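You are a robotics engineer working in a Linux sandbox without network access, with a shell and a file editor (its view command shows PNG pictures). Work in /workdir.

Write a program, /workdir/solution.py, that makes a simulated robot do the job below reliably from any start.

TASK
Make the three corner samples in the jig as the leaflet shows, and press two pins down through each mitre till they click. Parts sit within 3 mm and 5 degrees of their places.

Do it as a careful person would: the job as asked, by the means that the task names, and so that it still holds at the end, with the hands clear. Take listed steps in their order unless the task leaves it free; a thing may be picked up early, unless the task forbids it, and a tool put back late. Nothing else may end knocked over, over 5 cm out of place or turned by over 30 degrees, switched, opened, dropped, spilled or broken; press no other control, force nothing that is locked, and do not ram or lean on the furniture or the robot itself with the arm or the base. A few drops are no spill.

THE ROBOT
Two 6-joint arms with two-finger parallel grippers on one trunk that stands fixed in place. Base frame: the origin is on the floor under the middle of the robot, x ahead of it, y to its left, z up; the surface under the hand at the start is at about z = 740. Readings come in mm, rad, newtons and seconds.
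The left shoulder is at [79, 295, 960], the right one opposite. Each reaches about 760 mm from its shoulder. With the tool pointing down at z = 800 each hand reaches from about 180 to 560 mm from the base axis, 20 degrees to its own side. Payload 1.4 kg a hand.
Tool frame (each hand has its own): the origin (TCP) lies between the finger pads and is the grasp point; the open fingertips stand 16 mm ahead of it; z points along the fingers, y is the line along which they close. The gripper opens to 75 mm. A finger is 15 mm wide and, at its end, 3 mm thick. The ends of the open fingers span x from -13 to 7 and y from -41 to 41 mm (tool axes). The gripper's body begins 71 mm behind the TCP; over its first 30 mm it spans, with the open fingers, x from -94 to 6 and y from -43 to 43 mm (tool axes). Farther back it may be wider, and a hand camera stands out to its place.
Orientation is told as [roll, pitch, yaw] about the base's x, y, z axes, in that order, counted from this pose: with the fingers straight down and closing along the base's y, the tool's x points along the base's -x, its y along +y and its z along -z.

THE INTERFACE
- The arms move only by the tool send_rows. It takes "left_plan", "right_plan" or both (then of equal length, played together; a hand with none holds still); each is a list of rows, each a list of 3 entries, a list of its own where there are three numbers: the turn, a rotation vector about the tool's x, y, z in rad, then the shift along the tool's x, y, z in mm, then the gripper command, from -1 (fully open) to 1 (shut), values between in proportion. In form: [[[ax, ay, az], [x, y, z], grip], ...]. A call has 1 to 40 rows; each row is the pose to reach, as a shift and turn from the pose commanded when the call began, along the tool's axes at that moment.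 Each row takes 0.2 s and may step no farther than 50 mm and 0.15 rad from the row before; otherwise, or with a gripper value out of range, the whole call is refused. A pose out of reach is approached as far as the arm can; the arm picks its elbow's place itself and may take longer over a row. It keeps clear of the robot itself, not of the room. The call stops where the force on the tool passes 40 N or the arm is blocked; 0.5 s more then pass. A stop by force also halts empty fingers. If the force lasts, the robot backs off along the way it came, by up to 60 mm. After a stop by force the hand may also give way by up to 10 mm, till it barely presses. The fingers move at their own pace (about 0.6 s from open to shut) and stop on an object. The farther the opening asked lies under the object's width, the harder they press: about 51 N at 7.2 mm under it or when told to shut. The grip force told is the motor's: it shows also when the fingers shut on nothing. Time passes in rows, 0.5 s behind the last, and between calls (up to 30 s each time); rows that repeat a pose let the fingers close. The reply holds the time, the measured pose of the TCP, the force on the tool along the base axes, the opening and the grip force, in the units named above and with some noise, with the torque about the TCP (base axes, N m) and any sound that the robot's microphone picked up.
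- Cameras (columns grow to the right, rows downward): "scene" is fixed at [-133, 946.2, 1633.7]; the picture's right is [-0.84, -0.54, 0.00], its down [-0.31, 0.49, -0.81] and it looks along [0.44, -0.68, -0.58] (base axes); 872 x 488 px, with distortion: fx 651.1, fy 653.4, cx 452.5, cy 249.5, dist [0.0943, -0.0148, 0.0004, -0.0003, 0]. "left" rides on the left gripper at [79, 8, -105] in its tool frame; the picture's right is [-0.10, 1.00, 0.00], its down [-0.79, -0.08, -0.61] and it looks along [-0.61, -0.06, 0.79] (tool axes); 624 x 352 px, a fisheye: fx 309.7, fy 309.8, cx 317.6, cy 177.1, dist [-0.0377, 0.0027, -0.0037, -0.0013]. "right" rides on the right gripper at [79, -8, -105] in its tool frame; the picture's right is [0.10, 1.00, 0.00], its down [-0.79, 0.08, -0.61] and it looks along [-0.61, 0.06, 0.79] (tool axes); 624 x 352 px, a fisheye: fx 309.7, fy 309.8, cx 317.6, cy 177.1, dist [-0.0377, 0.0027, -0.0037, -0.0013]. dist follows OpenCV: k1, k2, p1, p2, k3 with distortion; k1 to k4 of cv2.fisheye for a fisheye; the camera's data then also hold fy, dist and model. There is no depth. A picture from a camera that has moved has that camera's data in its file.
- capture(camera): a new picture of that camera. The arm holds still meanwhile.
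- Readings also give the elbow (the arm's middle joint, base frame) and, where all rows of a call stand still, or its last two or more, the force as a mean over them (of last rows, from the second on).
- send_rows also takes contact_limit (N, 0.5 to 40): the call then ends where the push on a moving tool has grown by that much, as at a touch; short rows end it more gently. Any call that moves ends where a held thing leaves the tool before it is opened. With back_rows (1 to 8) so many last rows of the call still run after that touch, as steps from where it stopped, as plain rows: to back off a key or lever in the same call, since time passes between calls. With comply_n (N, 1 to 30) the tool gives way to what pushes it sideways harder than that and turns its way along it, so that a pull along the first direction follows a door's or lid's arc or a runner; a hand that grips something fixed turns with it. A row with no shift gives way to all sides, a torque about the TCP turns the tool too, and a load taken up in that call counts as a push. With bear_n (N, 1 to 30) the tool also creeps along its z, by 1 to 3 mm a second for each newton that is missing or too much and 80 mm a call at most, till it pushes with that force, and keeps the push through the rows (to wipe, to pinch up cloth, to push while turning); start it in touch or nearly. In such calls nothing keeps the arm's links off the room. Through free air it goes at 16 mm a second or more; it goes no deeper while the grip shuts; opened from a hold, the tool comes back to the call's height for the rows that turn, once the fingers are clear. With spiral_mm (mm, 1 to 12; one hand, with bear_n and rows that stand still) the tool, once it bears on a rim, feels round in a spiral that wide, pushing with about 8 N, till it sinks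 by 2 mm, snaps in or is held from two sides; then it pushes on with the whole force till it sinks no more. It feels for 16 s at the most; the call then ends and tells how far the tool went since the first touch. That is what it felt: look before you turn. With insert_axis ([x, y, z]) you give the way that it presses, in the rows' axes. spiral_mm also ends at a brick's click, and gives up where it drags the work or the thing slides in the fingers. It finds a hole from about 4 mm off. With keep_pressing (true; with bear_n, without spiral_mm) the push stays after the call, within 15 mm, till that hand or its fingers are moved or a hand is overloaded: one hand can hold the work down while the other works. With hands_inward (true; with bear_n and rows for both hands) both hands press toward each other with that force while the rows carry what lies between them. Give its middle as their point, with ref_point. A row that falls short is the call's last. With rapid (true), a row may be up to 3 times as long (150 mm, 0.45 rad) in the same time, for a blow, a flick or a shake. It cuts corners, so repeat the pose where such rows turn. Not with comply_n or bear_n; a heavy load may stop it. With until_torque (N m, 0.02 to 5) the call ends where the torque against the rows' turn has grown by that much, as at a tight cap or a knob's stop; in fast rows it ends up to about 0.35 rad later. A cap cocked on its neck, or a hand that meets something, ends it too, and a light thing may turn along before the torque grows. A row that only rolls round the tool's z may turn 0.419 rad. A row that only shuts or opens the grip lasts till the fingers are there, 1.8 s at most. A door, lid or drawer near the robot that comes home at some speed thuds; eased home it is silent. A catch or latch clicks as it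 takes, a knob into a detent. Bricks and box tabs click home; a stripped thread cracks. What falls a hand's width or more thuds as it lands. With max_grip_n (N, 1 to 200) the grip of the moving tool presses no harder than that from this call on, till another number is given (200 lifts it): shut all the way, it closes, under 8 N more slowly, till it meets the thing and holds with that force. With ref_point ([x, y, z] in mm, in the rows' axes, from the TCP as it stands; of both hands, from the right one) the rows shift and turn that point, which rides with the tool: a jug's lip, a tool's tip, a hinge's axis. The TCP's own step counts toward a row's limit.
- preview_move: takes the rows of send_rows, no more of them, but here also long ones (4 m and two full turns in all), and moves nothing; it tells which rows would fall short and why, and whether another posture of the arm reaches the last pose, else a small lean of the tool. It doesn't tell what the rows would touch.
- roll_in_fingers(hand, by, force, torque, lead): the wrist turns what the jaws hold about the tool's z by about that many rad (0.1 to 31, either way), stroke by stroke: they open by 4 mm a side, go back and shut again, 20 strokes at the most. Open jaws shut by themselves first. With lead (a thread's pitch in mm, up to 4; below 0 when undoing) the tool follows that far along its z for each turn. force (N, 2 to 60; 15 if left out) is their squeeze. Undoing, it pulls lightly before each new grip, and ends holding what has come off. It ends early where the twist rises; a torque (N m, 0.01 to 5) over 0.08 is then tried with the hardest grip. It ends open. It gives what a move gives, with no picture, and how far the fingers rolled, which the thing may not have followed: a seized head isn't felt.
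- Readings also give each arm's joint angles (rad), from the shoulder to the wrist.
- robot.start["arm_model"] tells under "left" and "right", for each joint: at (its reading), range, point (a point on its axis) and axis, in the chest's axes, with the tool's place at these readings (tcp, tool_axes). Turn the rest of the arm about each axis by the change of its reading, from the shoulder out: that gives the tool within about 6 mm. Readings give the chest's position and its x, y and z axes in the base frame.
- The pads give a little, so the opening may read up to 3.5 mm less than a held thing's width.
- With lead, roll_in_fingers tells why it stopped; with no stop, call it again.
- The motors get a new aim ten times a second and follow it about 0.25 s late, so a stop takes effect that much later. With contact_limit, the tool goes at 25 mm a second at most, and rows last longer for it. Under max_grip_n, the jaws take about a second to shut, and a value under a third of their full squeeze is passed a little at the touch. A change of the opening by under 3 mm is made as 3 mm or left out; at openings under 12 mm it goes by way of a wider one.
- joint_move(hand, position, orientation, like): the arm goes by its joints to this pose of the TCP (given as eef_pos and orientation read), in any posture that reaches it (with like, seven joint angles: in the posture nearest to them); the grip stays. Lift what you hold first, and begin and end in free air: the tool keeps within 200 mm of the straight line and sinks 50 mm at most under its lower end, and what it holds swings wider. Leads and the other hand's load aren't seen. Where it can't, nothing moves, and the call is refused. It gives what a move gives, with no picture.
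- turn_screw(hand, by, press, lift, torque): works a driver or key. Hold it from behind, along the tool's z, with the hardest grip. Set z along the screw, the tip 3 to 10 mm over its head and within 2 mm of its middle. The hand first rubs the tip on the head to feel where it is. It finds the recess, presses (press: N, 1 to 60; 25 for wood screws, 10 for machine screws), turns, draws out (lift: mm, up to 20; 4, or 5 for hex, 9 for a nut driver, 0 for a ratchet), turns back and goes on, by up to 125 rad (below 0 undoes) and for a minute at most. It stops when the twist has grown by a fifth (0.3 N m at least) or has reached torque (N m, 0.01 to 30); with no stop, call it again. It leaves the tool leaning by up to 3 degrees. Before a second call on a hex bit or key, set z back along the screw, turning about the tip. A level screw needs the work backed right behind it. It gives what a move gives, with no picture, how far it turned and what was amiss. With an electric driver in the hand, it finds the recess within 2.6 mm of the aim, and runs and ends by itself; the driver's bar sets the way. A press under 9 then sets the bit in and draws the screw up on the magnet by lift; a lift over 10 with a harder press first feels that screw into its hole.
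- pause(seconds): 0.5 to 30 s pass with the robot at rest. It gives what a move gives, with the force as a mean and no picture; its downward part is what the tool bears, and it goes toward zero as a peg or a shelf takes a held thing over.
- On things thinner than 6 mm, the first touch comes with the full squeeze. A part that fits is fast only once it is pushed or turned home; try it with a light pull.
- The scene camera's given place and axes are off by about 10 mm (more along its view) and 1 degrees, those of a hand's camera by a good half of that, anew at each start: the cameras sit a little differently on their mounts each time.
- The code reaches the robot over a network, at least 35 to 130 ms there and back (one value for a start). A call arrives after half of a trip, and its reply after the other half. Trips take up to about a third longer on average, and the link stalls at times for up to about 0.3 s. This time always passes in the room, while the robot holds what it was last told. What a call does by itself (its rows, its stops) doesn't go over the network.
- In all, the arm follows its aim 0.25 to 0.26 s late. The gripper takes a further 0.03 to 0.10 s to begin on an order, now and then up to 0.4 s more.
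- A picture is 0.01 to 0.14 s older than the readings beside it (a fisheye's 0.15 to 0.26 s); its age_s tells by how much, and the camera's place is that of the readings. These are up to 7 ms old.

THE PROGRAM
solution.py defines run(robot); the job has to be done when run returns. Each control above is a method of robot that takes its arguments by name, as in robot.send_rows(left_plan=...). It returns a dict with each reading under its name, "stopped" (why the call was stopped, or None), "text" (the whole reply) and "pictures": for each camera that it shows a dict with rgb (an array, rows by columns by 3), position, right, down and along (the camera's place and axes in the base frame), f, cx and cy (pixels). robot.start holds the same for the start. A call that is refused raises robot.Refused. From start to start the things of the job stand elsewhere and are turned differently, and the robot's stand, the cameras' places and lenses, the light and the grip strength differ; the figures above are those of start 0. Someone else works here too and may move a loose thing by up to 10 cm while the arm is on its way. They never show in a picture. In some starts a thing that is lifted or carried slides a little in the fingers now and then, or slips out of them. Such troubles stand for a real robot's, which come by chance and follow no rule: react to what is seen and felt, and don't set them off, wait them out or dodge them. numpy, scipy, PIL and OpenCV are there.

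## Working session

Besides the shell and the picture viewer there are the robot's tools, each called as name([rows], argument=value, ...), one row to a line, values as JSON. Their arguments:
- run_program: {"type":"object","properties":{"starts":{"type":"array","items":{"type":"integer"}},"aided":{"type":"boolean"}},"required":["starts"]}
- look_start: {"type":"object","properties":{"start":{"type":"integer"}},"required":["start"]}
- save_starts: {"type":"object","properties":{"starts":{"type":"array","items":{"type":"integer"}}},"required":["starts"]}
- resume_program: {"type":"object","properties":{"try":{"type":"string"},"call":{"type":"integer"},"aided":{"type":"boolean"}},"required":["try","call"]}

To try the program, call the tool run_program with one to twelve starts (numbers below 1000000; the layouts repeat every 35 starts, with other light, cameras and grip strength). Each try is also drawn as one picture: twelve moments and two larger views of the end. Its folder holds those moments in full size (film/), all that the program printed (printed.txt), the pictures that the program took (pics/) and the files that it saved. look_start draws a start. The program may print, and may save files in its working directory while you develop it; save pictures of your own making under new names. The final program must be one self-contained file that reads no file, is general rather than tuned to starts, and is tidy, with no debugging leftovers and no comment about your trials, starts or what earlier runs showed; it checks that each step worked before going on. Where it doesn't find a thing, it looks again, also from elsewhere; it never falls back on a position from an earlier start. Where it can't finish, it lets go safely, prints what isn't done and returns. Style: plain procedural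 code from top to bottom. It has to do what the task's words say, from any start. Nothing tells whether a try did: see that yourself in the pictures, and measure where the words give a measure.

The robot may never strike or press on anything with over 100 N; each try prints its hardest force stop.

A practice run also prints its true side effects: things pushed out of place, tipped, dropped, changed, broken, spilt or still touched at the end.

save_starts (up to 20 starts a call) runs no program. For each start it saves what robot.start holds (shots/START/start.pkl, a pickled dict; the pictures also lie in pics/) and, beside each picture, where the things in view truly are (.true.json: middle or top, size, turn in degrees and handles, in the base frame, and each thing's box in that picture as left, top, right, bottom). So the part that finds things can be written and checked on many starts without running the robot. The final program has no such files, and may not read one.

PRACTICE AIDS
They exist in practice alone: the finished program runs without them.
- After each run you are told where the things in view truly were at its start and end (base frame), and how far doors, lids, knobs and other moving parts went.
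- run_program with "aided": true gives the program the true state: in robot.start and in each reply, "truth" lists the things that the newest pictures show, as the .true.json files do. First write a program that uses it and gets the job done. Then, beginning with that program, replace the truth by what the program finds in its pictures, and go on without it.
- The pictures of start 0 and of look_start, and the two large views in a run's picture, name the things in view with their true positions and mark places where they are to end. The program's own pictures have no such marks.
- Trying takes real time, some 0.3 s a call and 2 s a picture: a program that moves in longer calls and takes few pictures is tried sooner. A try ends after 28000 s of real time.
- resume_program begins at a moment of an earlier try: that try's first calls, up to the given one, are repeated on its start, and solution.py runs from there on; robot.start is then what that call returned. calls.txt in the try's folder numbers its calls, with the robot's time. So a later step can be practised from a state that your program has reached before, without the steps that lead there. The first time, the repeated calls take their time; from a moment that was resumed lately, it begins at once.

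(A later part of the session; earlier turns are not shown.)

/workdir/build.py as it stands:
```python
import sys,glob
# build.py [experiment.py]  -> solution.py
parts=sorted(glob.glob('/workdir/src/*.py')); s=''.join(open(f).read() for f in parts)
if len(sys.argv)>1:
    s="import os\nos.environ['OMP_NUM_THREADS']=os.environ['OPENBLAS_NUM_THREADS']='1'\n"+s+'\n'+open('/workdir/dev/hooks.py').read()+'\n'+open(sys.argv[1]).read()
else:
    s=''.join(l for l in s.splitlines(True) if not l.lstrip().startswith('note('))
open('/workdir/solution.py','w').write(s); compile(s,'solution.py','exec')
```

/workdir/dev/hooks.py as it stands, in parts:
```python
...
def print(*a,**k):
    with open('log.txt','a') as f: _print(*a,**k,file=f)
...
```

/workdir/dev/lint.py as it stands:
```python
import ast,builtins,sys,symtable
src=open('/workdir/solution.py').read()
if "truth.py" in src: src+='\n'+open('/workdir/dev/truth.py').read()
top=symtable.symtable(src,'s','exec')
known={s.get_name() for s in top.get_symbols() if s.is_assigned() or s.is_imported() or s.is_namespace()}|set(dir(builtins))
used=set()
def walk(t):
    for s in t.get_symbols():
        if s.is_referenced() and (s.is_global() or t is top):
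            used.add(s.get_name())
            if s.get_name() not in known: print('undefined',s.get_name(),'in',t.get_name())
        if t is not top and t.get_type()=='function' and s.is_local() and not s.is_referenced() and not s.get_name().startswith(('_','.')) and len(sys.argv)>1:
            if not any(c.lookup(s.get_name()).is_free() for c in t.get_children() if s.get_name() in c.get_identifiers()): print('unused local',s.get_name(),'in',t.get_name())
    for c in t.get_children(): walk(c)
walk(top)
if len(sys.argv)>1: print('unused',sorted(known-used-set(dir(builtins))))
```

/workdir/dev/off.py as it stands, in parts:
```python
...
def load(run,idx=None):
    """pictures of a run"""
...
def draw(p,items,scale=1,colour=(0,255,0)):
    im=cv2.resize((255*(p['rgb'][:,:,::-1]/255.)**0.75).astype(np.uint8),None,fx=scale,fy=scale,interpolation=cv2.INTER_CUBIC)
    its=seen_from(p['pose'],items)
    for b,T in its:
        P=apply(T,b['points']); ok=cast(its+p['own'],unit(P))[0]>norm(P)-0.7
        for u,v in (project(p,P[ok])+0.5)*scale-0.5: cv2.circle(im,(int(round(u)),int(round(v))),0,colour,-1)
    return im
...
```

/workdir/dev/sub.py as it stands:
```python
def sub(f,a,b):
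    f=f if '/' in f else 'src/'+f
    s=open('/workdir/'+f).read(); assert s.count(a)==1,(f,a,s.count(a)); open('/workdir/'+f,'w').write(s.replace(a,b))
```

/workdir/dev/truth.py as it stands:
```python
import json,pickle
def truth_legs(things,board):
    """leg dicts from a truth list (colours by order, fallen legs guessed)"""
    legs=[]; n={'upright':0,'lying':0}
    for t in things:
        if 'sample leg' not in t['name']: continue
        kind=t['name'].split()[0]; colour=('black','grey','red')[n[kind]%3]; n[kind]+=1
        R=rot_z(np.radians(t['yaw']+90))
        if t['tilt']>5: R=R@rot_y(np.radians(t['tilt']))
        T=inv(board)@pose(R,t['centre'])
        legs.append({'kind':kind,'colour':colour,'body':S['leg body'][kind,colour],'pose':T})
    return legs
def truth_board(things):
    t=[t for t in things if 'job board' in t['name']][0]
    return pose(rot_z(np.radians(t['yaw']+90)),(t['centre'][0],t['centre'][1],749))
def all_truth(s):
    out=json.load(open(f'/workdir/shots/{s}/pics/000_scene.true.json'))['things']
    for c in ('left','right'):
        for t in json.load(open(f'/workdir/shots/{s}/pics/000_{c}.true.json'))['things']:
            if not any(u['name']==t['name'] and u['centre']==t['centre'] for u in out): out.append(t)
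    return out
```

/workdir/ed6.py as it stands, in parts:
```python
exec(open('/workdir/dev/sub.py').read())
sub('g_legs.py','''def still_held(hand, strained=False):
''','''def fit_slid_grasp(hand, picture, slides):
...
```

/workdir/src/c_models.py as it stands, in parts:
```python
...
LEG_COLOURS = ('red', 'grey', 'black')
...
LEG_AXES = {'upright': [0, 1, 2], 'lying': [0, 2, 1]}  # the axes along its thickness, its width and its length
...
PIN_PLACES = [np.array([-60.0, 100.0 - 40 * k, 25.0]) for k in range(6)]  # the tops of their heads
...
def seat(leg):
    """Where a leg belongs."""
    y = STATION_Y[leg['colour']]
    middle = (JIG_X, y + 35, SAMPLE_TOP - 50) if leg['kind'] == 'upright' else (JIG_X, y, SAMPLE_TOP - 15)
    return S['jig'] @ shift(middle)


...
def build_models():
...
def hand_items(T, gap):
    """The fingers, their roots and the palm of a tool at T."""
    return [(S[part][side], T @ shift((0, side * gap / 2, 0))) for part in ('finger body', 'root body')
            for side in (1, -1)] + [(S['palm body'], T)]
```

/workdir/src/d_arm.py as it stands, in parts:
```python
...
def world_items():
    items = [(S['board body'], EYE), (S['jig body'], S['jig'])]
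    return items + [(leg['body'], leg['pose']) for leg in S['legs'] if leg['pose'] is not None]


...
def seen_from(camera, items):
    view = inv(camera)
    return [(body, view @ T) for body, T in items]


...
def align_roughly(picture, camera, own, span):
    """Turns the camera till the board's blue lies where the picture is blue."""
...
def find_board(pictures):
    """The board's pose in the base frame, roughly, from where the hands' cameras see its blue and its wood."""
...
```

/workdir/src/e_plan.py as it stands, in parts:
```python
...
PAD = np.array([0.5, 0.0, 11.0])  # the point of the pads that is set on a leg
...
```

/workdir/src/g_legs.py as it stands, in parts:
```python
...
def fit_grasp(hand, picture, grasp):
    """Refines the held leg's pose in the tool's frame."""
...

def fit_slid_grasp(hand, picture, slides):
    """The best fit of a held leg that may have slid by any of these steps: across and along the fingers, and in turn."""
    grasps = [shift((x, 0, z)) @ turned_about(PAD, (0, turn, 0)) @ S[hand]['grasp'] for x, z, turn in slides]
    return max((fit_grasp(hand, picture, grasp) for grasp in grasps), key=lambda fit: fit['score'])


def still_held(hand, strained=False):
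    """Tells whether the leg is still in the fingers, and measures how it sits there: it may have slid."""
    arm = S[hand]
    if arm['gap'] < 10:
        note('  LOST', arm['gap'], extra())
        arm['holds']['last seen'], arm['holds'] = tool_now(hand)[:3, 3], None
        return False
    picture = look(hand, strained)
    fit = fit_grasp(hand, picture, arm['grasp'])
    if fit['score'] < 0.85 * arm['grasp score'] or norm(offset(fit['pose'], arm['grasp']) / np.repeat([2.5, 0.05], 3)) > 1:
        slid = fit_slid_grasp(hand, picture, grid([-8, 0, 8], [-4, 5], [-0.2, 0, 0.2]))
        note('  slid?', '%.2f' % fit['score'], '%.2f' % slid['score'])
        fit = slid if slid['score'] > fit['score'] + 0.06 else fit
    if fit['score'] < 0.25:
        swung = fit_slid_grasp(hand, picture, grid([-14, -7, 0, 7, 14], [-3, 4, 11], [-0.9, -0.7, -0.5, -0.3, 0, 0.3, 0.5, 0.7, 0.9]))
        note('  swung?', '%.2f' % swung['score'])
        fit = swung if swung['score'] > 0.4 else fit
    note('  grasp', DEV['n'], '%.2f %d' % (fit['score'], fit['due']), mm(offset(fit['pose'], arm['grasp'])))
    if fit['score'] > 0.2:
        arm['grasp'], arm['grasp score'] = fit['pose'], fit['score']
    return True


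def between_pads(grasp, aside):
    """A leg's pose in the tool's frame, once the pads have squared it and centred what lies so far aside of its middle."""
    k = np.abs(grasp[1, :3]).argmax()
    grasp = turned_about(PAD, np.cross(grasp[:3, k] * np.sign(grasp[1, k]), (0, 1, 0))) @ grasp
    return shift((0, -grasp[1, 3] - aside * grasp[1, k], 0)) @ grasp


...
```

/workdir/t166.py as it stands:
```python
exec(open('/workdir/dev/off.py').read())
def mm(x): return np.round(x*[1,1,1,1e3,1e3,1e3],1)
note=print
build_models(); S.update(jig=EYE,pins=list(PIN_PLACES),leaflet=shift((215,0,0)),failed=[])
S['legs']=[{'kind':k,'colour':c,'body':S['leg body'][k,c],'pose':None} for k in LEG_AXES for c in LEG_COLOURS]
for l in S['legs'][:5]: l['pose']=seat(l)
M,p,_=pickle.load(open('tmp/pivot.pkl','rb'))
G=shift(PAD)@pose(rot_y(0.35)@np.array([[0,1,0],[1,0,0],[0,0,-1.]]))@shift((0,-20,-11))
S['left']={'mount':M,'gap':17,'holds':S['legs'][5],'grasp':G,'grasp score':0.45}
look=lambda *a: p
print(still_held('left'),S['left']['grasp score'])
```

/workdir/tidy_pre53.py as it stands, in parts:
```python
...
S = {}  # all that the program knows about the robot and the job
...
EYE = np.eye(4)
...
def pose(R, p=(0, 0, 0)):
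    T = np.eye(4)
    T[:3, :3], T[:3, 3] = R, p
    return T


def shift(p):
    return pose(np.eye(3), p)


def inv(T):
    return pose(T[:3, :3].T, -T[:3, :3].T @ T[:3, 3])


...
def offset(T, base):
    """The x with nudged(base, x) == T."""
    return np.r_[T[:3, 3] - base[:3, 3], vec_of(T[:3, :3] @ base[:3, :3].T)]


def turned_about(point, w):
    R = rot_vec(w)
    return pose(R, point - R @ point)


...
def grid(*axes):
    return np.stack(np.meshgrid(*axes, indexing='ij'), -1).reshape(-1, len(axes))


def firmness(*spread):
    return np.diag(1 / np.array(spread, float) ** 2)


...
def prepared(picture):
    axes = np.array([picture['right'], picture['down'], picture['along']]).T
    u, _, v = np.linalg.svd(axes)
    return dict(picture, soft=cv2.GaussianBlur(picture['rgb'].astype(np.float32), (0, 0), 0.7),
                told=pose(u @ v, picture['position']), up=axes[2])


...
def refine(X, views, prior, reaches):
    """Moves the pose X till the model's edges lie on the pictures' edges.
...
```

View /workdir/tmp/sheet.png

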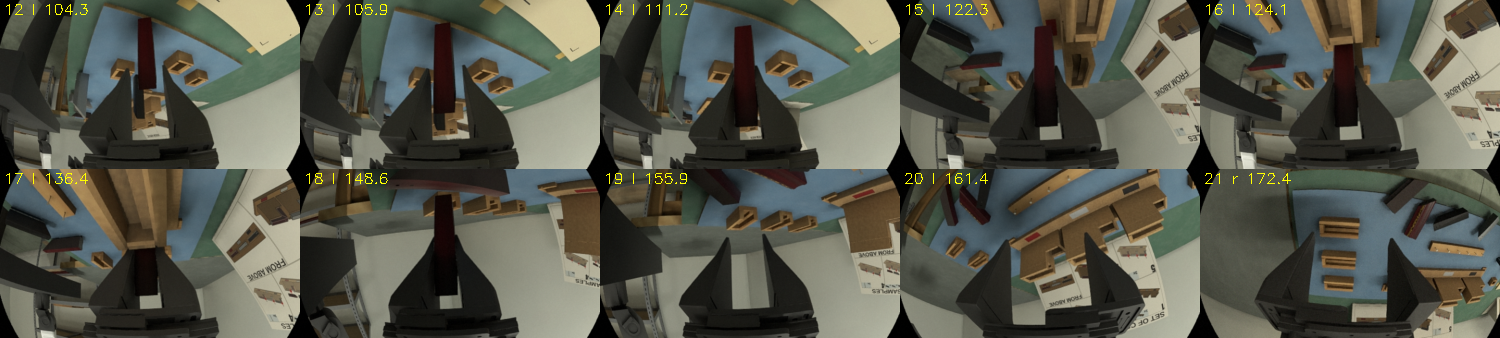

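```bash
cd /workdir; cat > t167.py <<'E'
exec(open('/workdir/dev/off.py').read())
from PIL import Image
import time
def mm(x): return np.round(x*[1,1,1,1e3,1e3,1e3],1)
note=print
build_models(); S.update(jig=EYE,pins=list(PIN_PLACES),leaflet=shift((215,0,0)),failed=[])
S['legs']=[{'kind':k,'colour':c,'body':S['leg body'][k,c],'pose':None} for k in LEG_AXES for c in LEG_COLOURS]
leg=S['legs'][0]; print(leg['kind'],leg['colour']); hand='left'
fs=[f for f in sorted(glob.glob('runs/058_start3050/pics/*.json'),key=lambda f:int(f.split('/')[-1].split('_')[0]))]
def pic(f):
    j=json.load(open(f)); j['rgb']=np.array(Image.open(f[:-4]+'png').convert('RGB')); return prepared(j)
first=pic([f for f in fs if f.endswith('000_left.json')][0]); firstr=pic([f for f in fs if f.endswith('000_right.json')][0]); fs=[f for f in fs if not f.split('/')[-1].startswith('000')]
s=1; A=np.array([[-0.10*s,1,0],[-0.79,-0.08*s,-0.61],[-0.61,-0.06*s,0.79]]).T; u,_,v=np.linalg.svd(A); M0=pose(u@v,(79,8*s,-105))
M=max([refine(shift(st)@M0,lambda m:[(first,seen_from(m,hand_items(EYE,75)),(0,1))],firmness(3.5,3.5,6.5,0.006,0.006,0.006),(30,16,8,4,3)) for st in grid([0,-6,6],[0,-5,5],[0])],key=lambda f:f['score'])['pose']
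S['left']=arm=dict(mount=M,gap=17,holds=leg); S['right']=dict(mount=M,gap=75); arm['gap']=75
B=find_board({'left':first}); print(B[:3,3]); arm['gap']=17
P={}; cam=None
for k in (15,16,17):
    p=pic(fs[k]); own=seen_from(M,hand_items(EYE,17)); 
    starts=[align_roughly(p,inv(B)@p['told'],own,0.15)]+([cam@inv(told)@p['told']] if cam is not None else [])
    fit=max([refine(c,lambda T:[(p,seen_from(T,world_items())+own,(0,1))],firmness(15,15,15,0.05,0.05,0.05),(20,10,6,3)) for c in starts],key=lambda f:f['score']); cam=p['pose']=fit['pose']; told=p['told']; p['own']=own; T=p['tool']=p['pose']@inv(M)
    print(k,fs[k],'%.2f'%fit['score'],T[:3,3],'z',T[:3,2],'y',T[:3,1]); P[k]=p
G0=inv(P[17]['tool'])@seat(leg); print(G0)
res=[]
for dz in np.arange(-20,41,6):
  for dx in (-6,0,6):
    G=inv(P[17]['tool'])@shift((0,dx,dz))@seat(leg); G=between_pads(G,0)
    f=fit_grasp(hand,P[15],G); res.append((f['score'],f['due'],dz,f['pose']))
res.sort(key=lambda r:-r[0]); print([r[:3] for r in res[:4]]); G=res[0][3]
pickle.dump((M,P,G),open('tmp/p3050.pkl','wb'))
arm.update({'grasp':G,'grasp score':res[0][0]})
DEV={'n':0}
for k in (16,17):
    look=lambda *a: P[k]
    t=time.time(); f=fit_grasp(hand,P[k],arm['grasp']); print(k,'own %.2f'%f['score'],f['due'],mm(offset(f['pose'],arm['grasp'])))
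    f=fit_slid_grasp(hand,P[k],grid([-8,0,8],[-4,5],[-0.2,0,0.2])); print('  narrow %.2f'%f['score'],f['due'],mm(offset(f['pose'],arm['grasp'])),time.time()-t)
    f=fit_slid_grasp(hand,P[k],grid([-14,-7,0,7,14],[-3,4,11],[-0.9,-0.7,-0.5,-0.3,0,0.3,0.5,0.7,0.9])); print('  wide %.2f'%f['score'],f['due'],mm(offset(f['pose'],arm['grasp'])),time.time()-t)
cv2.imwrite('tmp/sheet.png',np.hstack([draw(P[k],[(leg['body'],P[k]['tool']@G)],3)[50:900,650:1200] for k in (15,16,17)]))
E
python t167.py; grep -n "def refine" -A50 src/*.py | cut -c1-190
```

```text
upright red
[440.  58. 749.]
15 runs/058_start3050/pics/072_left.json 0.47 [ 21.43 -73.54 128.11] z [ 0.   -0.52 -0.85] y [1. 0. 0.]
16 runs/058_start3050/pics/074_left.json 0.57 [ 59.69 -78.89 124.5 ] z [-0.   -0.53 -0.85] y [ 1. -0. -0.]
17 runs/058_start3050/pics/088_left.json 0.58 [ 59.86 -82.79  91.12] z [ 0.   -0.54 -0.84] y [ 1. -0.  0.]
[[ 0.    0.84 -0.54  9.77]
 [ 1.   -0.    0.    0.49]
 [ 0.   -0.54 -0.84 28.88]
 [ 0.    0.    0.    1.  ]]
[(np.float64(0.5618747817123486), np.float64(47.400001), np.int64(22)), (np.float64(0.5590339691335579), np.float64(44.400001), np.int64(16)), (np.float64(0.5285230567251974), np.float64(49.400001), np.int64(16)), (np.float64(0.5002046406635128), np.float64(53.800000999999995), np.int64(22))]
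16 own 0.23 25.400001 [ 0.2  0.  -0.2 -0.1 -4.   0.3]
  narrow 0.25 16.200001 [  0.2  -0.1   3.   -0.3 203.9  -0.7] 0.2813901901245117
  wide 0.28 14.800000999999998 [  0.5   0.    2.7  -1.1 486.6   2. ] 2.35286808013916
17 own 0.25 11.400001 [ 0.2 -0.1 -0.2 -0.3 -2.5 -0.4]
  narrow 0.28 9.400001 [  -9.5   -0.1    2.1   -2.9 -183.8    0.2] 0.25920605659484863
  wide 0.63 2.800001 [ -7.6  -0.    9.4   0.3 302.2  -0.1] 2.09055233001709
src/b_vision.py:187:def refine(X, views, prior, reaches):
src/b_vision.py-188-    """Moves the pose X till the model's edges lie on the pictures' edges.
src/b_vision.py-189-
src/b_vision.py-190-    views(X) lists (picture, items in its camera's frame, the items that count); prior is the firmness of X as given.
src/b_vision.py-191-    Gives the pose, the share of the expected edges that was found, how much was expected, and the firmness gained.
src/b_vision.py-192-    """
src/b_vision.py-193-    start = X
src/b_vision.py-194-    for reach in reaches:
src/b_vision.py-195-        found = [(v, k, find_edges(picture, items, k, reach))
src/b_vision.py-196-                 for v, (picture, items, counted) in enumerate(views(X)) for k in counted]
src/b_vision.py-197-        for sigma in np.geomspace(reach / 1.5, max(0.55, reach / 5), 4):
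src/b_vision.py-198-            now, varied = views(X), [views(X @ twist(x)) for x in np.eye(6) * 1e-4]
src/b_vision.py-199-            gained, pull, share, due = np.zeros((6, 6)), np.zeros(6), 0.0, 1e-6
src/b_vision.py-200-            for v, k, edges in found:
src/b_vision.py-201-                picture = now[v][0]
src/b_vision.py-202-                place, miss, weight = match_edges(picture, edges, now[v][1][k][1], sigma)
src/b_vision.py-203-                moved = project(picture, np.array([apply(other[v][1][k][1], edges['points']) for other in varied]))
src/b_vision.py-204-                J = ((moved * edges['normal']).sum(2) - place) / 1e-4
src/b_vision.py-205-                gained += (J * weight) @ J.T / sigma ** 2
src/b_vision.py-206-                pull += (J * weight) @ miss / sigma ** 2
src/b_vision.py-207-                share, due = share + weight.sum(), due + edges['worth'].sum()
src/b_vision.py-208-            X = X @ twist(np.linalg.solve(gained + prior, pull - prior @ untwist(inv(start) @ X)))
src/b_vision.py-209-    return {'pose': X, 'score': share / due, 'due': due, 'gained': gained}
```

View /workdir/tmp/sheet.png

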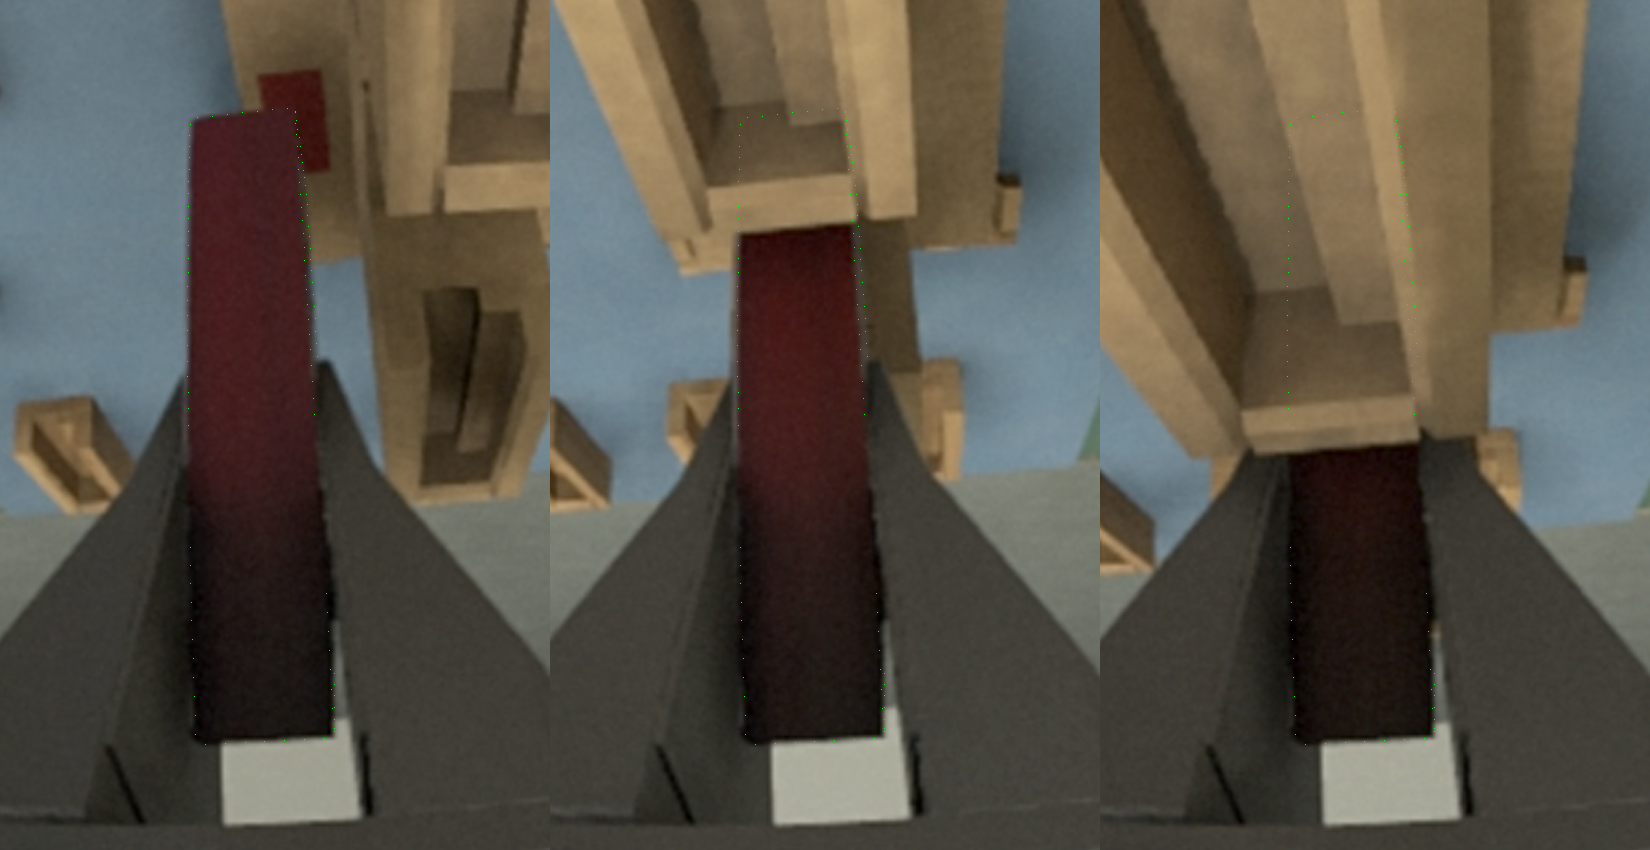

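```bash
cd /workdir; ls runs/055_* | head -20; grep -rl "pressed" runs/05[0-5]*/*.txt | head -3; grep -rh "pressed" runs/04*/*.txt runs/05[0-5]*/*.txt | awk '{print $3,$4}' | sort | uniq -c; grep -r "pressed [0-9]* False True" runs/04*/*.txt runs/05[0-5]*/*.txt | head; grep -rh "  grasp " runs/05[0-5]*/*.txt | awk '{print int($4/5)*5}' | sort -n | uniq -c | head -8
```

```text
runs/055_start529:
S.pkl
c001.pkl
c002.pkl
c003.pkl
c004.pkl
c005.pkl
c006.pkl
c007.pkl
c008.pkl
c009.pkl
c010.pkl
c011.pkl
c012.pkl
c013.pkl
c014.pkl
c015.pkl
c016.pkl
c017.pkl
c018.pkl
runs/053_start491/log.txt
runs/053_start493/log.txt
runs/053_start494/log.txt
     15 False False
    117 False |
     71 True True
    193 True |
      2 10
      1 15
      4 25
      9 30
     35 35
     53 40
     39 45
     53 50
```

```bash
cd /workdir; python - <<'E'
exec(open('/workdir/dev/sub.py').read())
sub('g_legs.py','''def fit_slid_grasp(hand, picture, slides):
    """The best fit of a held leg that may have slid by any of these steps: across and along the fingers, and in turn."""
    grasps = [shift((x, 0, z)) @ turned_about(PAD, (0, turn, 0)) @ S[hand]['grasp'] for x, z, turn in slides]
    return max((fit_grasp(hand, picture, grasp) for grasp in grasps), key=lambda fit: fit['score'])
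''','''def fit_slid_grasp(hand, picture, slides, least_score, least_edges):
    """The best fit of a held leg that may have slid by any of these steps: across and along the fingers, and in turn.
    None if no fit scores that well and finds that many edges; a leg that is nearly hidden would fit anywhere."""
    grasps = [shift((x, 0, z)) @ turned_about(PAD, (0, turn, 0)) @ S[hand]['grasp'] for x, z, turn in slides]
    fits = [fit_grasp(hand, picture, grasp) for grasp in grasps]
    return max((fit for fit in fits if fit['score'] > least_score and fit['score'] * fit['due'] > least_edges),
               key=lambda fit: fit['score'], default=None)
''')
sub('g_legs.py','''        slid = fit_slid_grasp(hand, picture, grid([-8, 0, 8], [-4, 5], [-0.2, 0, 0.2]))
        note('  slid?', '%.2f' % fit['score'], '%.2f' % slid['score'])
        fit = slid if slid['score'] > fit['score'] + 0.06 else fit
    if fit['score'] < 0.25:
        swung = fit_slid_grasp(hand, picture, grid([-14, -7, 0, 7, 14], [-3, 4, 11], [-0.9, -0.7, -0.5, -0.3, 0, 0.3, 0.5, 0.7, 0.9]))
        note('  swung?', '%.2f' % swung['score'])
        fit = swung if swung['score'] > 0.4 else fit
''','''        slides = grid([-8, 0, 8], [-4, 5], [-0.2, 0, 0.2])
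        fit = fit_slid_grasp(hand, picture, slides, fit['score'] + 0.06, fit['score'] * fit['due']) or fit
    if fit['score'] < 0.25 and not strained:
        swings = grid([-14, -7, 0, 7, 14], [-3, 4, 11], [-0.9, -0.7, -0.5, -0.3, 0, 0.3, 0.5, 0.7, 0.9])
        fit = fit_slid_grasp(hand, picture, swings, 0.4, 10) or fit
''')
E
cat dev/off.py; python build.py; python dev/lint.py; cat >> t166.py <<'E'
f=fit_grasp('left',p,S['left']['grasp']); print(f['score'],f['due'],mm(offset(S['left']['grasp'],_)))
E
sed -i 's/^note=print/note=print; DEV={"n":0}/' t166.py; python t166.py
```

```text
import os
os.environ['OMP_NUM_THREADS']=os.environ['OPENBLAS_NUM_THREADS']='1'
import glob,sys,time,pickle,json
exec(compile(''.join(open(f).read() for f in sorted(glob.glob('/workdir/src/*.py'))),'src','exec')); exec(open('/workdir/dev/truth.py').read())
np.set_printoptions(precision=2,suppress=True,linewidth=200); cv2.setNumThreads(1)
class Fake:
    def __init__(s,n): s.start=pickle.load(open(f'/workdir/shots/{n}/start.pkl','rb'))
def load(run,idx=None):
    """pictures of a run"""
    if 'board body' not in S: build_models()
    S.update(jig=EYE,pins=list(PIN_PLACES),leaflet=shift((215,0,0)),failed=[]); pics=[]
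    for f in sorted(glob.glob(f'/workdir/runs/{run}/c[0-9]*.pkl')):
        if idx is not None and int(f[-7:-4]) not in idx: continue
        d=pickle.load(open(f,'rb')); p=prepared(d['pic']); p['own']=seen_from(d['mount'],hand_items(EYE,d['gap'])); p['tag']=d['tag']; p['n']=int(f[-7:-4]); p['d']=d
        if d['holds']: p['own']+=seen_from(d['mount'],[(S['leg body'][d['holds']],d['grasp'])])
        pics.append(p); S['board']=d['board']
    S['legs']=[{'kind':k,'colour':c,'body':S['leg body'][k,c],'pose':None} for k in LEG_AXES for c in LEG_COLOURS]
    return pics
def layout_truth(s):
    th=all_truth(s%35); return truth_legs(th,truth_board(th)),[t for t in th if 'sample leg' in t['name']]
def draw(p,items,scale=1,colour=(0,255,0)):
    im=cv2.resize((255*(p['rgb'][:,:,::-1]/255.)**0.75).astype(np.uint8),None,fx=scale,fy=scale,interpolation=cv2.INTER_CUBIC)
    its=seen_from(p['pose'],items)
    for b,T in its:
        P=apply(T,b['points']); ok=cast(its+p['own'],unit(P))[0]>norm(P)-0.7
        for u,v in (project(p,P[ok])+0.5)*scale-0.5: cv2.circle(im,(int(round(u)),int(round(v))),0,colour,-1)
    return im
def run_truth(run):
    th=pickle.load(open(f'/workdir/runs/{run}/truth.pkl','rb')); return truth_legs(th,truth_board(th)),[t for t in th if 'sample leg' in t['name']]
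DEV=dict(n=0); note=lambda *a,**k: None
def extra(): return ''
def mm(x): return np.round(x*[1,1,1,1e3,1e3,1e3],1)

def held_truth(*a): return ''
  grasp 0 0.61 45 [ 14.5  -0.    9.    1.  481.3  -2.5]
True 0.6135264753342776
0.6038275047924508 47.400000999999996 [ -1.   -0.1   2.9  -0.4 -21.5  -3.4]
```

```bash
cd /workdir; grep -r "pressed [0-9]* False" runs/0[345]*/log.txt | cut -c1-170 | awk -F: '{print $1": "$2}' | sed 's/runs\///; s/\/log.txt//' | tail -60; grep -h "push.*snap" runs/05[3-5]*/log.txt | cut -c1-260 | head -24; python - <<'E'
exec(open('/workdir/dev/off.py').read())
note=print
build_models(); S.update(jig=EYE,pins=list(PIN_PLACES),leaflet=shift((215,0,0)),failed=[])
S['legs']=[{'kind':k,'colour':c,'body':S['leg body'][k,c],'pose':None} for k in LEG_AXES for c in LEG_COLOURS]
M,P,G=pickle.load(open('tmp/p3050.pkl','rb'))
for st in (True,False):
  S['left']={'mount':M,'gap':17,'holds':S['legs'][0],'grasp':G,'grasp score':0.56}
  for k in (16,17):
    look=lambda *a: P[k]
    still_held('left',st)
E
```

```text
046_start385:    pressed 274 False | [-0.4  0.   1. ] t1
046_start385:    pressed 283 False | [0.6 0.  1. ] t1
046_start385:    pressed 293 False | [0.6 0.  1. ] t1
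046_start385:    pressed 306 False | [0.6 0.  1. ] t1
046_start385:    pressed 315 False | [0.6 1.  1. ] t1
046_start385:    pressed 328 False | [0.6 0.  1. ] t1
046_start385:    pressed 342 False | [1.6 1.  1. ] t1
046_start385:    pressed 353 False | [0.6 1.  1. ] t1
046_start385:    pressed 364 False | [0.6 1.  1. ] t1
046_start385:    pressed 373 False | [1.6 1.  1. ] t1
046_start396:    pressed 298 False | 
046_start396:    pressed 306 False | 
046_start396:    pressed 311 False | 
046_start396:    pressed 319 False | 
046_start396:    pressed 324 False | 
046_start396:    pressed 331 False | 
046_start396:    pressed 339 False | 
046_start396:    pressed 344 False | 
046_start396:    pressed 347 False | 
046_start396:    pressed 353 False | 
046_start398:    pressed 163 False | [0.6 0.  8. ] t3
046_start398:    pressed 204 False | 
046_start398:    pressed 210 False | 
046_start398:    pressed 218 False | 
046_start398:    pressed 226 False | 
046_start398:    pressed 234 False | 
046_start398:    pressed 242 False | 
046_start398:    pressed 249 False | 
046_start398:    pressed 258 False | 
046_start398:    pressed 268 False | 
046_start398:    pressed 277 False | 
053_start494:    pressed 196 False | 
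053_start494:    pressed 204 False | 
053_start506:    pressed 220 False | 
053_start506:    pressed 227 False | 
053_start506:    pressed 264 False | 
053_start506:    pressed 268 False | 
053_start506:    pressed 278 False | 
053_start506:    pressed 286 False | 
053_start506:    pressed 292 False | 
053_start506:    pressed 301 False | 
053_start506:    pressed 308 False | 
053_start506:    pressed 315 False | 
053_start506:    pressed 321 False | 
053_start506:    pressed 330 False | 
055_start539:    pressed 142 False False | 
055_start539:    pressed 151 False False | 
055_start539:    pressed 161 False False | 
055_start539:    pressed 172 False False | 
055_start539:    pressed 181 False False | 
055_start539:    pressed 251 False False | 
055_start539:    pressed 256 False False | 
055_start539:    pressed 347 False False | 
055_start539:    pressed 354 False False | 
055_start541:    pressed 135 False False | 
055_start541:    pressed 139 False False | 
055_start541:    pressed 150 False False | 
055_start541:    pressed 156 False False | 
055_start543:    pressed 132 False False | 
055_start543:    pressed 140 False False | 
   push 12 [-1.83 -0.16  1.44] [ 0.8 -0.7 10.9] 0.0 |  heard: snap
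   push 8 [-1.33 -0.49  1.8 ] [-1.9  0.1  7.5] 0.0 |  heard: snap
   push 12 [-0.55  0.8   1.72] [-1.4  0.1 11.2] 0.0 | [-1.4  1.   1. ] t0 heard: snap
   push 12 [-3.07  0.4   1.57] [0.5 0.6 7.3] 0.0 | [-1.4  0.   1. ] t2 heard: snap
   push 12 [-2.76 -0.45  0.97] [-3.2 -0.3 10.3] 0.0 | [-0.4  0.   1. ] t1 heard: snap
   push 12 [-4.2   2.14  0.98] [-1.1  0.9 10.7] 0.0 | [-1.4  0.   1. ] t1 heard: snap
   push 12 [-3.01  0.17  1.99] [ 1.1  0.1 10.9] 0.0 |  heard: snap
   push 12 [-2.25 -0.12  1.97] [-0.9  0.7 11.7] 0.0 |  heard: snap
   push 12 [-1.3   1.3   1.74] [ 0.5  0.1 13.1] 0.0 |  heard: snap
   push 12 [-3.61  0.16  2.08] [ 0.7  0.2 11.3] 0.0 |  heard: snap
   push 12 [-3.05 -0.44  2.1 ] [-3.3 -1.4 10.1] 0.0 |  heard: snap
   push 12 [-2.17  1.31  2.18] [-1.1  0.1 11.1] 0.0 |  heard: snap
   push 12 [-2.08 -0.61  1.64] [ 0.2  1.3 11.1] 0.0 |  heard: snap
   push 12 [-2.33  2.18  1.42] [-0.3  0.9 10.6] 0.0 |  heard: snap
   push 12 [-4.68  0.99  0.9 ] [ 0.1 -0.1 11.2] 0.0 |  heard: snap
   push 8 [-3.73 -2.06  1.05] [1.  0.6 9.4] 0.0 |  heard: snap
   push 12 [-0.65  0.34  1.87] [ 0.2  0.5 11.1] 0.0 |  heard: snap
   push 12 [-1.8   0.38  1.68] [-1.2  0.  12.4] 0.0 |  heard: snap
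   push 8 [-2.58 -1.04  4.93] [2.  1.6 7.1] 0.0 |  heard: snap
   push 12 [-2.53  1.11  2.03] [ 0.   0.2 12.2] 0.0 |  heard: snap
   push 12 [-2.91  1.    1.83] [-0.9  0.4 10.9] 0.0 |  heard: snap
   push 12 [-2.6  -0.69  2.26] [ 1.4  0.6 11.5] 0.0 |  heard: snap
   push 12 [-3.22  0.45  2.13] [-1.2  0.5 11.4] 0.0 |  heard: snap
   push 8 [-6.35  1.71  2.14] [0.6 0.4 7. ] 0.0 |  heard: snap
  grasp 0 0.23 25 [ 0.2  0.  -0.2 -0.1 -4.   0.3]
  grasp 0 0.25 11 [ 0.2 -0.  -0.2  0.2 -1.1 -0.6]
  grasp 0 0.23 25 [ 0.2  0.  -0.2 -0.1 -4.   0.3]
  grasp 0 0.25 11 [ 0.2 -0.  -0.2  0.2 -1.1 -0.6]
```

```bash
cd /workdir; python build.py; python dev/lint.py; cp solution.py tidy_059.py; cp -r src src_bak59; diff tidy_058.py solution.py; python -c "import solution"; wc -l solution.py
```

```text
1610,1611c1610,1612
< def fit_slid_grasp(hand, picture, slides):
<     """The best fit of a held leg that may have slid by any of these steps: across and along the fingers, and in turn."""
---
> def fit_slid_grasp(hand, picture, slides, least_score, least_edges):
>     """The best fit of a held leg that may have slid by any of these steps: across and along the fingers, and in turn.
>     None if no fit scores that well and finds that many edges; a leg that is nearly hidden would fit anywhere."""
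1613c1614,1616
<     return max((fit_grasp(hand, picture, grasp) for grasp in grasps), key=lambda fit: fit['score'])
---
>     fits = [fit_grasp(hand, picture, grasp) for grasp in grasps]
>     return max((fit for fit in fits if fit['score'] > least_score and fit['score'] * fit['due'] > least_edges),
>                key=lambda fit: fit['score'], default=None)
1625,1629c1628,1632
<         slid = fit_slid_grasp(hand, picture, grid([-8, 0, 8], [-4, 5], [-0.2, 0, 0.2]))
<         fit = slid if slid['score'] > fit['score'] + 0.06 else fit
<     if fit['score'] < 0.25:
<         swung = fit_slid_grasp(hand, picture, grid([-14, -7, 0, 7, 14], [-3, 4, 11], [-0.9, -0.7, -0.5, -0.3, 0, 0.3, 0.5, 0.7, 0.9]))
<         fit = swung if swung['score'] > 0.4 else fit
---
>         slides = grid([-8, 0, 8], [-4, 5], [-0.2, 0, 0.2])
>         fit = fit_slid_grasp(hand, picture, slides, fit['score'] + 0.06, fit['score'] * fit['due']) or fit
>     if fit['score'] < 0.25 and not strained:
>         swings = grid([-14, -7, 0, 7, 14], [-3, 4, 11], [-0.9, -0.7, -0.5, -0.3, 0, 0.3, 0.5, 0.7, 0.9])
>         fit = fit_slid_grasp(hand, picture, swings, 0.4, 10) or fit
2711 solution.py
```

run_program(starts=[3060,3061,3062,3063,3064,3065,3066,3067,3068,3069])

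```text
start 3060: the program ran to its end; ended at 1121 s after 883 calls; force stops 0; side effects: none; picture: runs/059_start3060/film.png
truly, at the start (base frame, mm): upright sample leg middle [271.0, 123.0, 799.0], turned 174.0 degrees; lying sample leg middle [315.0, -270.0, 764.0], turned -177.0 degrees; upright sample leg middle [235.0, 297.0, 799.0], turned -63.0 degrees; lying sample leg middle [241.0, -114.0, 764.0], turned 29.0 degrees; upright sample leg middle [403.0, 225.0, 799.0], turned -103.0 degrees; lying sample leg middle [597.0, -364.0, 755.0], turned 111.0 degrees; pinning jig middle [440.0, -32.0, 798.0], turned -90.0 degrees; corner sample job board middle [380.0, -32.0, 757.0], turned -90.0 degrees; keepsake button middle [233.0, 488.0, 750.0], turned -90.0 degrees; leaflet middle [714.0, -46.0, 873.0], turned -100.0 degrees
truly, at the end (base frame, mm): upright sample leg middle [439.0, 128.0, 811.0], turned -90.0 degrees; lying sample leg middle [440.0, 93.0, 846.0], turned -90.0 degrees; upright sample leg middle [439.0, 3.0, 811.0], turned -90.0 degrees; lying sample leg middle [440.0, -32.0, 846.0], turned -90.0 degrees; upright sample leg middle [439.0, -122.0, 811.0], turned -90.0 degrees; lying sample leg middle [440.0, -157.0, 846.0], turned -90.0 degrees; corner pin middle [439.0, 136.0, 849.0], turned 17.0 degrees; corner pin middle [439.0, 11.0, 849.0], turned -134.0 degrees; corner pin middle [439.0, 2.0, 849.0], turned 155.0 degrees; corner pin middle [439.0, -123.0, 849.0], turned 105.0 degrees; keepsake button middle [233.0, 488.0, 750.0], turned -90.0 degrees; peg holder middle [233.0, 548.0, 744.0], turned -90.0 degrees; keepsake plate middle [233.0, 588.0, 750.0], turned -90.0 degrees
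All three samples are made and pinned.

start 3061: the program ran to its end; ended at 1215 s after 902 calls; force stops 0; side effects: none; picture: runs/059_start3061/film.png
truly, at the start (base frame, mm): upright sample leg middle [369.0, 300.0, 799.0], turned -95.0 degrees; lying sample leg middle [688.0, -293.0, 764.0], turned -78.0 degrees; upright sample leg middle [544.0, 346.0, 799.0], turned 12.0 degrees; lying sample leg middle [524.0, -210.0, 764.0], turned -5.0 degrees; upright sample leg middle [633.0, 457.0, 799.0], turned -119.0 degrees; lying sample leg middle [396.0, 167.0, 764.0], turned 71.0 degrees; keepsake button middle [383.0, 588.0, 750.0], turned -90.0 degrees; peg holder middle [383.0, 648.0, 744.0], turned -90.0 degrees; keepsake plate middle [383.0, 688.0, 750.0], turned -90.0 degrees; corner sample job board middle [530.0, 68.0, 757.0], turned -90.0 degrees; pinning jig middle [590.0, 68.0, 798.0], turned -90.0 degrees
truly, at the end (base frame, mm): upright sample leg middle [563.0, 229.0, 811.0], turned -90.0 degrees; lying sample leg middle [563.0, 194.0, 846.0], turned -90.0 degrees; upright sample leg middle [563.0, 104.0, 811.0], turned -89.0 degrees; lying sample leg middle [564.0, 69.0, 846.0], turned -89.0 degrees; upright sample leg middle [565.0, -21.0, 811.0], turned -90.0 degrees; lying sample leg middle [565.0, -56.0, 846.0], turned -90.0 degrees; corner pin middle [563.0, 237.0, 849.0], turned -5.0 degrees; keepsake button middle [383.0, 588.0, 750.0], turned -90.0 degrees; peg holder middle [383.0, 648.0, 744.0], turned -90.0 degrees; keepsake plate middle [383.0, 688.0, 750.0], turned -90.0 degrees
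All three samples are made and pinned.

start 3062: the program ran to its end; ended at 1015 s after 846 calls; force stops 0; side effects: none; picture: runs/059_start3062/film.png
truly, at the start (base frame, mm): upright sample leg middle [390.0, 322.0, 799.0], turned -43.0 degrees; lying sample leg middle [342.0, -425.0, 764.0], turned -24.0 degrees; upright sample leg middle [462.0, 257.0, 799.0], turned -32.0 degrees; lying sample leg middle [300.0, 8.0, 764.0], turned 96.0 degrees; upright sample leg middle [406.0, 190.0, 799.0], turned 36.0 degrees; lying sample leg middle [329.0, -137.0, 764.0], turned 76.0 degrees; corner sample job board middle [430.0, -32.0, 757.0], turned -90.0 degrees; pinning jig middle [490.0, -32.0, 798.0], turned -90.0 degrees; keepsake button middle [283.0, 488.0, 750.0], turned -90.0 degrees
truly, at the end (base frame, mm): upright sample leg middle [490.0, 128.0, 811.0], turned -90.0 degrees; lying sample leg middle [490.0, 93.0, 846.0], turned -90.0 degrees; upright sample leg middle [490.0, 3.0, 811.0], turned -90.0 degrees; lying sample leg middle [490.0, -32.0, 846.0], turned -90.0 degrees; upright sample leg middle [490.0, -122.0, 811.0], turned -90.0 degrees; lying sample leg middle [490.0, -157.0, 846.0], turned -90.0 degrees; keepsake button middle [283.0, 488.0, 750.0], turned -90.0 degrees; peg holder middle [283.0, 548.0, 744.0], turned -90.0 degrees
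All three samples are made and pinned.

start 3063: the program ran to its end; ended at 1486 s after 1082 calls; force stops 0; side effects: none; picture: runs/059_start3063/film.png
truly, at the start (base frame, mm): upright sample leg middle [392.0, 378.0, 799.0], turned 79.0 degrees; lying sample leg middle [663.0, -357.0, 764.0], turned -60.0 degrees; upright sample leg middle [513.0, 27.0, 799.0], turned -128.0 degrees; lying sample leg middle [422.0, -394.0, 764.0], turned 8.0 degrees; upright sample leg middle [674.0, 107.0, 799.0], turned 63.0 degrees; lying sample leg middle [393.0, -44.0, 764.0], turned -100.0 degrees; corner sample job board middle [530.0, 18.0, 757.0], turned -90.0 degrees; pinning jig middle [590.0, 18.0, 798.0], turned -90.0 degrees
truly, at the end (base frame, mm): upright sample leg middle [564.0, 180.0, 811.0], turned -89.0 degrees; lying sample leg middle [564.0, 145.0, 846.0], turned -89.0 degrees; upright sample leg middle [567.0, 55.0, 811.0], turned -89.0 degrees; lying sample leg middle [568.0, 20.0, 846.0], turned -89.0 degrees; upright sample leg middle [570.0, -70.0, 811.0], turned -89.0 degrees; lying sample leg middle [571.0, -105.0, 846.0], turned -89.0 degrees
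All three samples are made and pinned.

start 3064: the program ran to its end; ended at 957 s after 818 calls; force stops 0; side effects: none; picture: runs/059_start3064/film.png
truly, at the start (base frame, mm): upright sample leg middle [385.0, 162.0, 799.0], turned 54.0 degrees; lying sample leg middle [226.0, -216.0, 764.0], turned -93.0 degrees; upright sample leg middle [315.0, 285.0, 799.0], turned -150.0 degrees; lying sample leg middle [272.0, -331.0, 764.0], turned 15.0 degrees; upright sample leg middle [265.0, 70.0, 799.0], turned 80.0 degrees; lying sample leg middle [251.0, -472.0, 758.0], turned 134.0 degrees; pinning jig middle [440.0, -82.0, 798.0], turned -90.0 degrees; corner sample job board middle [380.0, -82.0, 757.0], turned -90.0 degrees
truly, at the end (base frame, mm): upright sample leg middle [440.0, 78.0, 811.0], turned -90.0 degrees; lying sample leg middle [440.0, 43.0, 846.0], turned -90.0 degrees; upright sample leg middle [440.0, -47.0, 811.0], turned -90.0 degrees; lying sample leg middle [440.0, -82.0, 846.0], turned -90.0 degrees; upright sample leg middle [440.0, -172.0, 811.0], turned -90.0 degrees; lying sample leg middle [440.0, -207.0, 846.0], turned -90.0 degrees; corner pin middle [440.0, 86.0, 849.0], turned -80.0 degrees
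All three samples are made and pinned.

start 3065: the program ran to its end; ended at 1332 s after 978 calls; force stops 0; side effects: none; picture: runs/059_start3065/film.png
truly, at the start (base frame, mm): upright sample leg middle [672.0, 287.0, 799.0], turned 30.0 degrees; lying sample leg middle [488.0, -438.0, 764.0], turned -14.0 degrees; upright sample leg middle [580.0, 260.0, 799.0], turned -153.0 degrees; lying sample leg middle [398.0, -195.0, 764.0], turned 88.0 degrees; upright sample leg middle [525.0, 199.0, 799.0], turned 160.0 degrees; lying sample leg middle [664.0, -382.0, 764.0], turned 119.0 degrees; corner sample job board middle [530.0, -32.0, 757.0], turned -90.0 degrees; pinning jig middle [590.0, -32.0, 798.0], turned -90.0 degrees; keepsake button middle [383.0, 488.0, 750.0], turned -90.0 degrees
truly, at the end (base frame, mm): upright sample leg middle [564.0, 129.0, 811.0], turned -90.0 degrees; lying sample leg middle [564.0, 93.0, 846.0], turned -90.0 degrees; upright sample leg middle [565.0, 4.0, 811.0], turned -90.0 degrees; lying sample leg middle [564.0, -31.0, 846.0], turned -90.0 degrees; upright sample leg middle [564.0, -121.0, 811.0], turned -90.0 degrees; lying sample leg middle [565.0, -157.0, 846.0], turned -90.0 degrees; keepsake button middle [383.0, 488.0, 750.0], turned -90.0 degrees; peg holder middle [383.0, 548.0, 744.0], turned -90.0 degrees; keepsake plate middle [383.0, 588.0, 750.0], turned -90.0 degrees
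All three samples are made and pinned.

start 3066: the program ran to its end; ended at 1195 s after 911 calls; force stops 0; side effects: none; picture: runs/059_start3066/film.png
truly, at the start (base frame, mm): upright sample leg middle [571.0, 355.0, 758.0], turned -6.0 degrees; lying sample leg middle [684.0, -460.0, 749.0], turned 115.0 degrees; upright sample leg middle [404.0, 70.0, 799.0], turned 8.0 degrees; lying sample leg middle [413.0, -300.0, 764.0], turned -40.0 degrees; upright sample leg middle [468.0, 165.0, 799.0], turned 17.0 degrees; lying sample leg middle [343.0, -514.0, 764.0], turned 154.0 degrees; keepsake button middle [333.0, 388.0, 750.0], turned -90.0 degrees; keepsake plate middle [333.0, 488.0, 750.0], turned -90.0 degrees; peg holder middle [333.0, 448.0, 744.0], turned -90.0 degrees
truly, at the end (base frame, mm): upright sample leg middle [539.0, 28.0, 811.0], turned -90.0 degrees; lying sample leg middle [539.0, -7.0, 846.0], turned -90.0 degrees; upright sample leg middle [540.0, -97.0, 811.0], turned -90.0 degrees; lying sample leg middle [540.0, -132.0, 846.0], turned -90.0 degrees; upright sample leg middle [540.0, -222.0, 811.0], turned -90.0 degrees; lying sample leg middle [540.0, -258.0, 846.0], turned -90.0 degrees; corner pin middle [540.0, 36.0, 850.0], turned -79.0 degrees
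All three samples are made and pinned.

start 3067: the program ran to its end; ended at 1049 s after 870 calls; force stops 0; side effects: none; picture: runs/059_start3067/film.png
truly, at the start (base frame, mm): upright sample leg middle [436.0, 274.0, 799.0], turned -112.0 degrees; lying sample leg middle [423.0, -277.0, 764.0], turned 138.0 degrees; upright sample leg middle [449.0, 90.0, 799.0], turned -4.0 degrees; lying sample leg middle [340.0, -256.0, 758.0], turned -85.0 degrees; upright sample leg middle [541.0, 208.0, 799.0], turned 75.0 degrees; lying sample leg middle [367.0, -132.0, 764.0], turned -62.0 degrees; corner sample job board middle [480.0, -82.0, 757.0], turned -90.0 degrees; pinning jig middle [540.0, -82.0, 798.0], turned -90.0 degrees; keepsake button middle [333.0, 438.0, 750.0], turned -90.0 degrees
truly, at the end (base frame, mm): upright sample leg middle [540.0, 78.0, 811.0], turned -91.0 degrees; lying sample leg middle [540.0, 43.0, 846.0], turned -90.0 degrees; upright sample leg middle [540.0, -47.0, 811.0], turned -90.0 degrees; lying sample leg middle [540.0, -82.0, 846.0], turned -90.0 degrees; upright sample leg middle [540.0, -172.0, 811.0], turned -90.0 degrees; lying sample leg middle [540.0, -207.0, 846.0], turned -90.0 degrees; corner pin middle [540.0, 86.0, 850.0], turned -75.0 degrees
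All three samples are made and pinned.

start 3068: the program ran to its end; ended at 1115 s after 960 calls; force stops 0; side effects: none; picture: runs/059_start3068/film.png
truly, at the start (base frame, mm): upright sample leg middle [307.0, 207.0, 799.0], turned -158.0 degrees; lying sample leg middle [505.0, -513.0, 764.0], turned 83.0 degrees; upright sample leg middle [518.0, 245.0, 799.0], turned -72.0 degrees; lying sample leg middle [254.0, -320.0, 764.0], turned -90.0 degrees; upright sample leg middle [194.0, 127.0, 790.0], turned -171.0 degrees; lying sample leg middle [340.0, -523.0, 764.0], turned -179.0 degrees; pinning jig middle [440.0, -132.0, 798.0], turned -90.0 degrees; corner sample job board middle [380.0, -132.0, 757.0], turned -90.0 degrees; leaflet middle [707.0, -182.0, 873.0], turned -101.0 degrees; keepsake button middle [233.0, 388.0, 750.0], turned -90.0 degrees
truly, at the end (base frame, mm): upright sample leg middle [439.0, 28.0, 811.0], turned -90.0 degrees; lying sample leg middle [439.0, -7.0, 846.0], turned -90.0 degrees; upright sample leg middle [439.0, -97.0, 811.0], turned -90.0 degrees; lying sample leg middle [439.0, -133.0, 846.0], turned -90.0 degrees; upright sample leg middle [439.0, -222.0, 811.0], turned -90.0 degrees; lying sample leg middle [439.0, -257.0, 846.0], turned -90.0 degrees; corner pin middle [439.0, 37.0, 849.0], turned -89.0 degrees; corner sample job board middle [380.0, -132.0, 757.0], turned -90.0 degrees; pinning jig middle [439.0, -132.0, 798.0], turned -90.0 degrees
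All three samples are made and pinned.

start 3069: the program ran to its end; ended at 927 s after 790 calls; force stops 0; side effects: none; picture: runs/059_start3069/film.png
truly, at the start (base frame, mm): upright sample leg middle [563.0, 279.0, 799.0], turned 112.0 degrees; lying sample leg middle [501.0, -286.0, 764.0], turned -124.0 degrees; upright sample leg middle [446.0, 231.0, 799.0], turned -160.0 degrees; lying sample leg middle [287.0, -192.0, 764.0], turned -158.0 degrees; upright sample leg middle [342.0, 382.0, 799.0], turned -47.0 degrees; lying sample leg middle [269.0, -299.0, 764.0], turned -61.0 degrees; corner sample job board middle [430.0, -32.0, 757.0], turned -90.0 degrees; pinning jig middle [490.0, -32.0, 798.0], turned -90.0 degrees; keepsake button middle [283.0, 488.0, 750.0], turned -90.0 degrees
truly, at the end (base frame, mm): upright sample leg middle [490.0, 128.0, 811.0], turned -90.0 degrees; lying sample leg middle [490.0, 93.0, 846.0], turned -90.0 degrees; upright sample leg middle [490.0, 3.0, 811.0], turned -90.0 degrees; lying sample leg middle [490.0, -32.0, 846.0], turned -90.0 degrees; upright sample leg middle [490.0, -122.0, 811.0], turned -90.0 degrees; lying sample leg middle [490.0, -157.0, 846.0], turned -90.0 degrees; corner pin middle [490.0, 136.0, 849.0], turned -91.0 degrees; keepsake button middle [283.0, 488.0, 750.0], turned -90.0 degrees; peg holder middle [283.0, 548.0, 744.0], turned -90.0 degrees; keepsake plate middle [283.0, 588.0, 750.0], turned -90.0 degrees
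All three samples are made and pinned.
```

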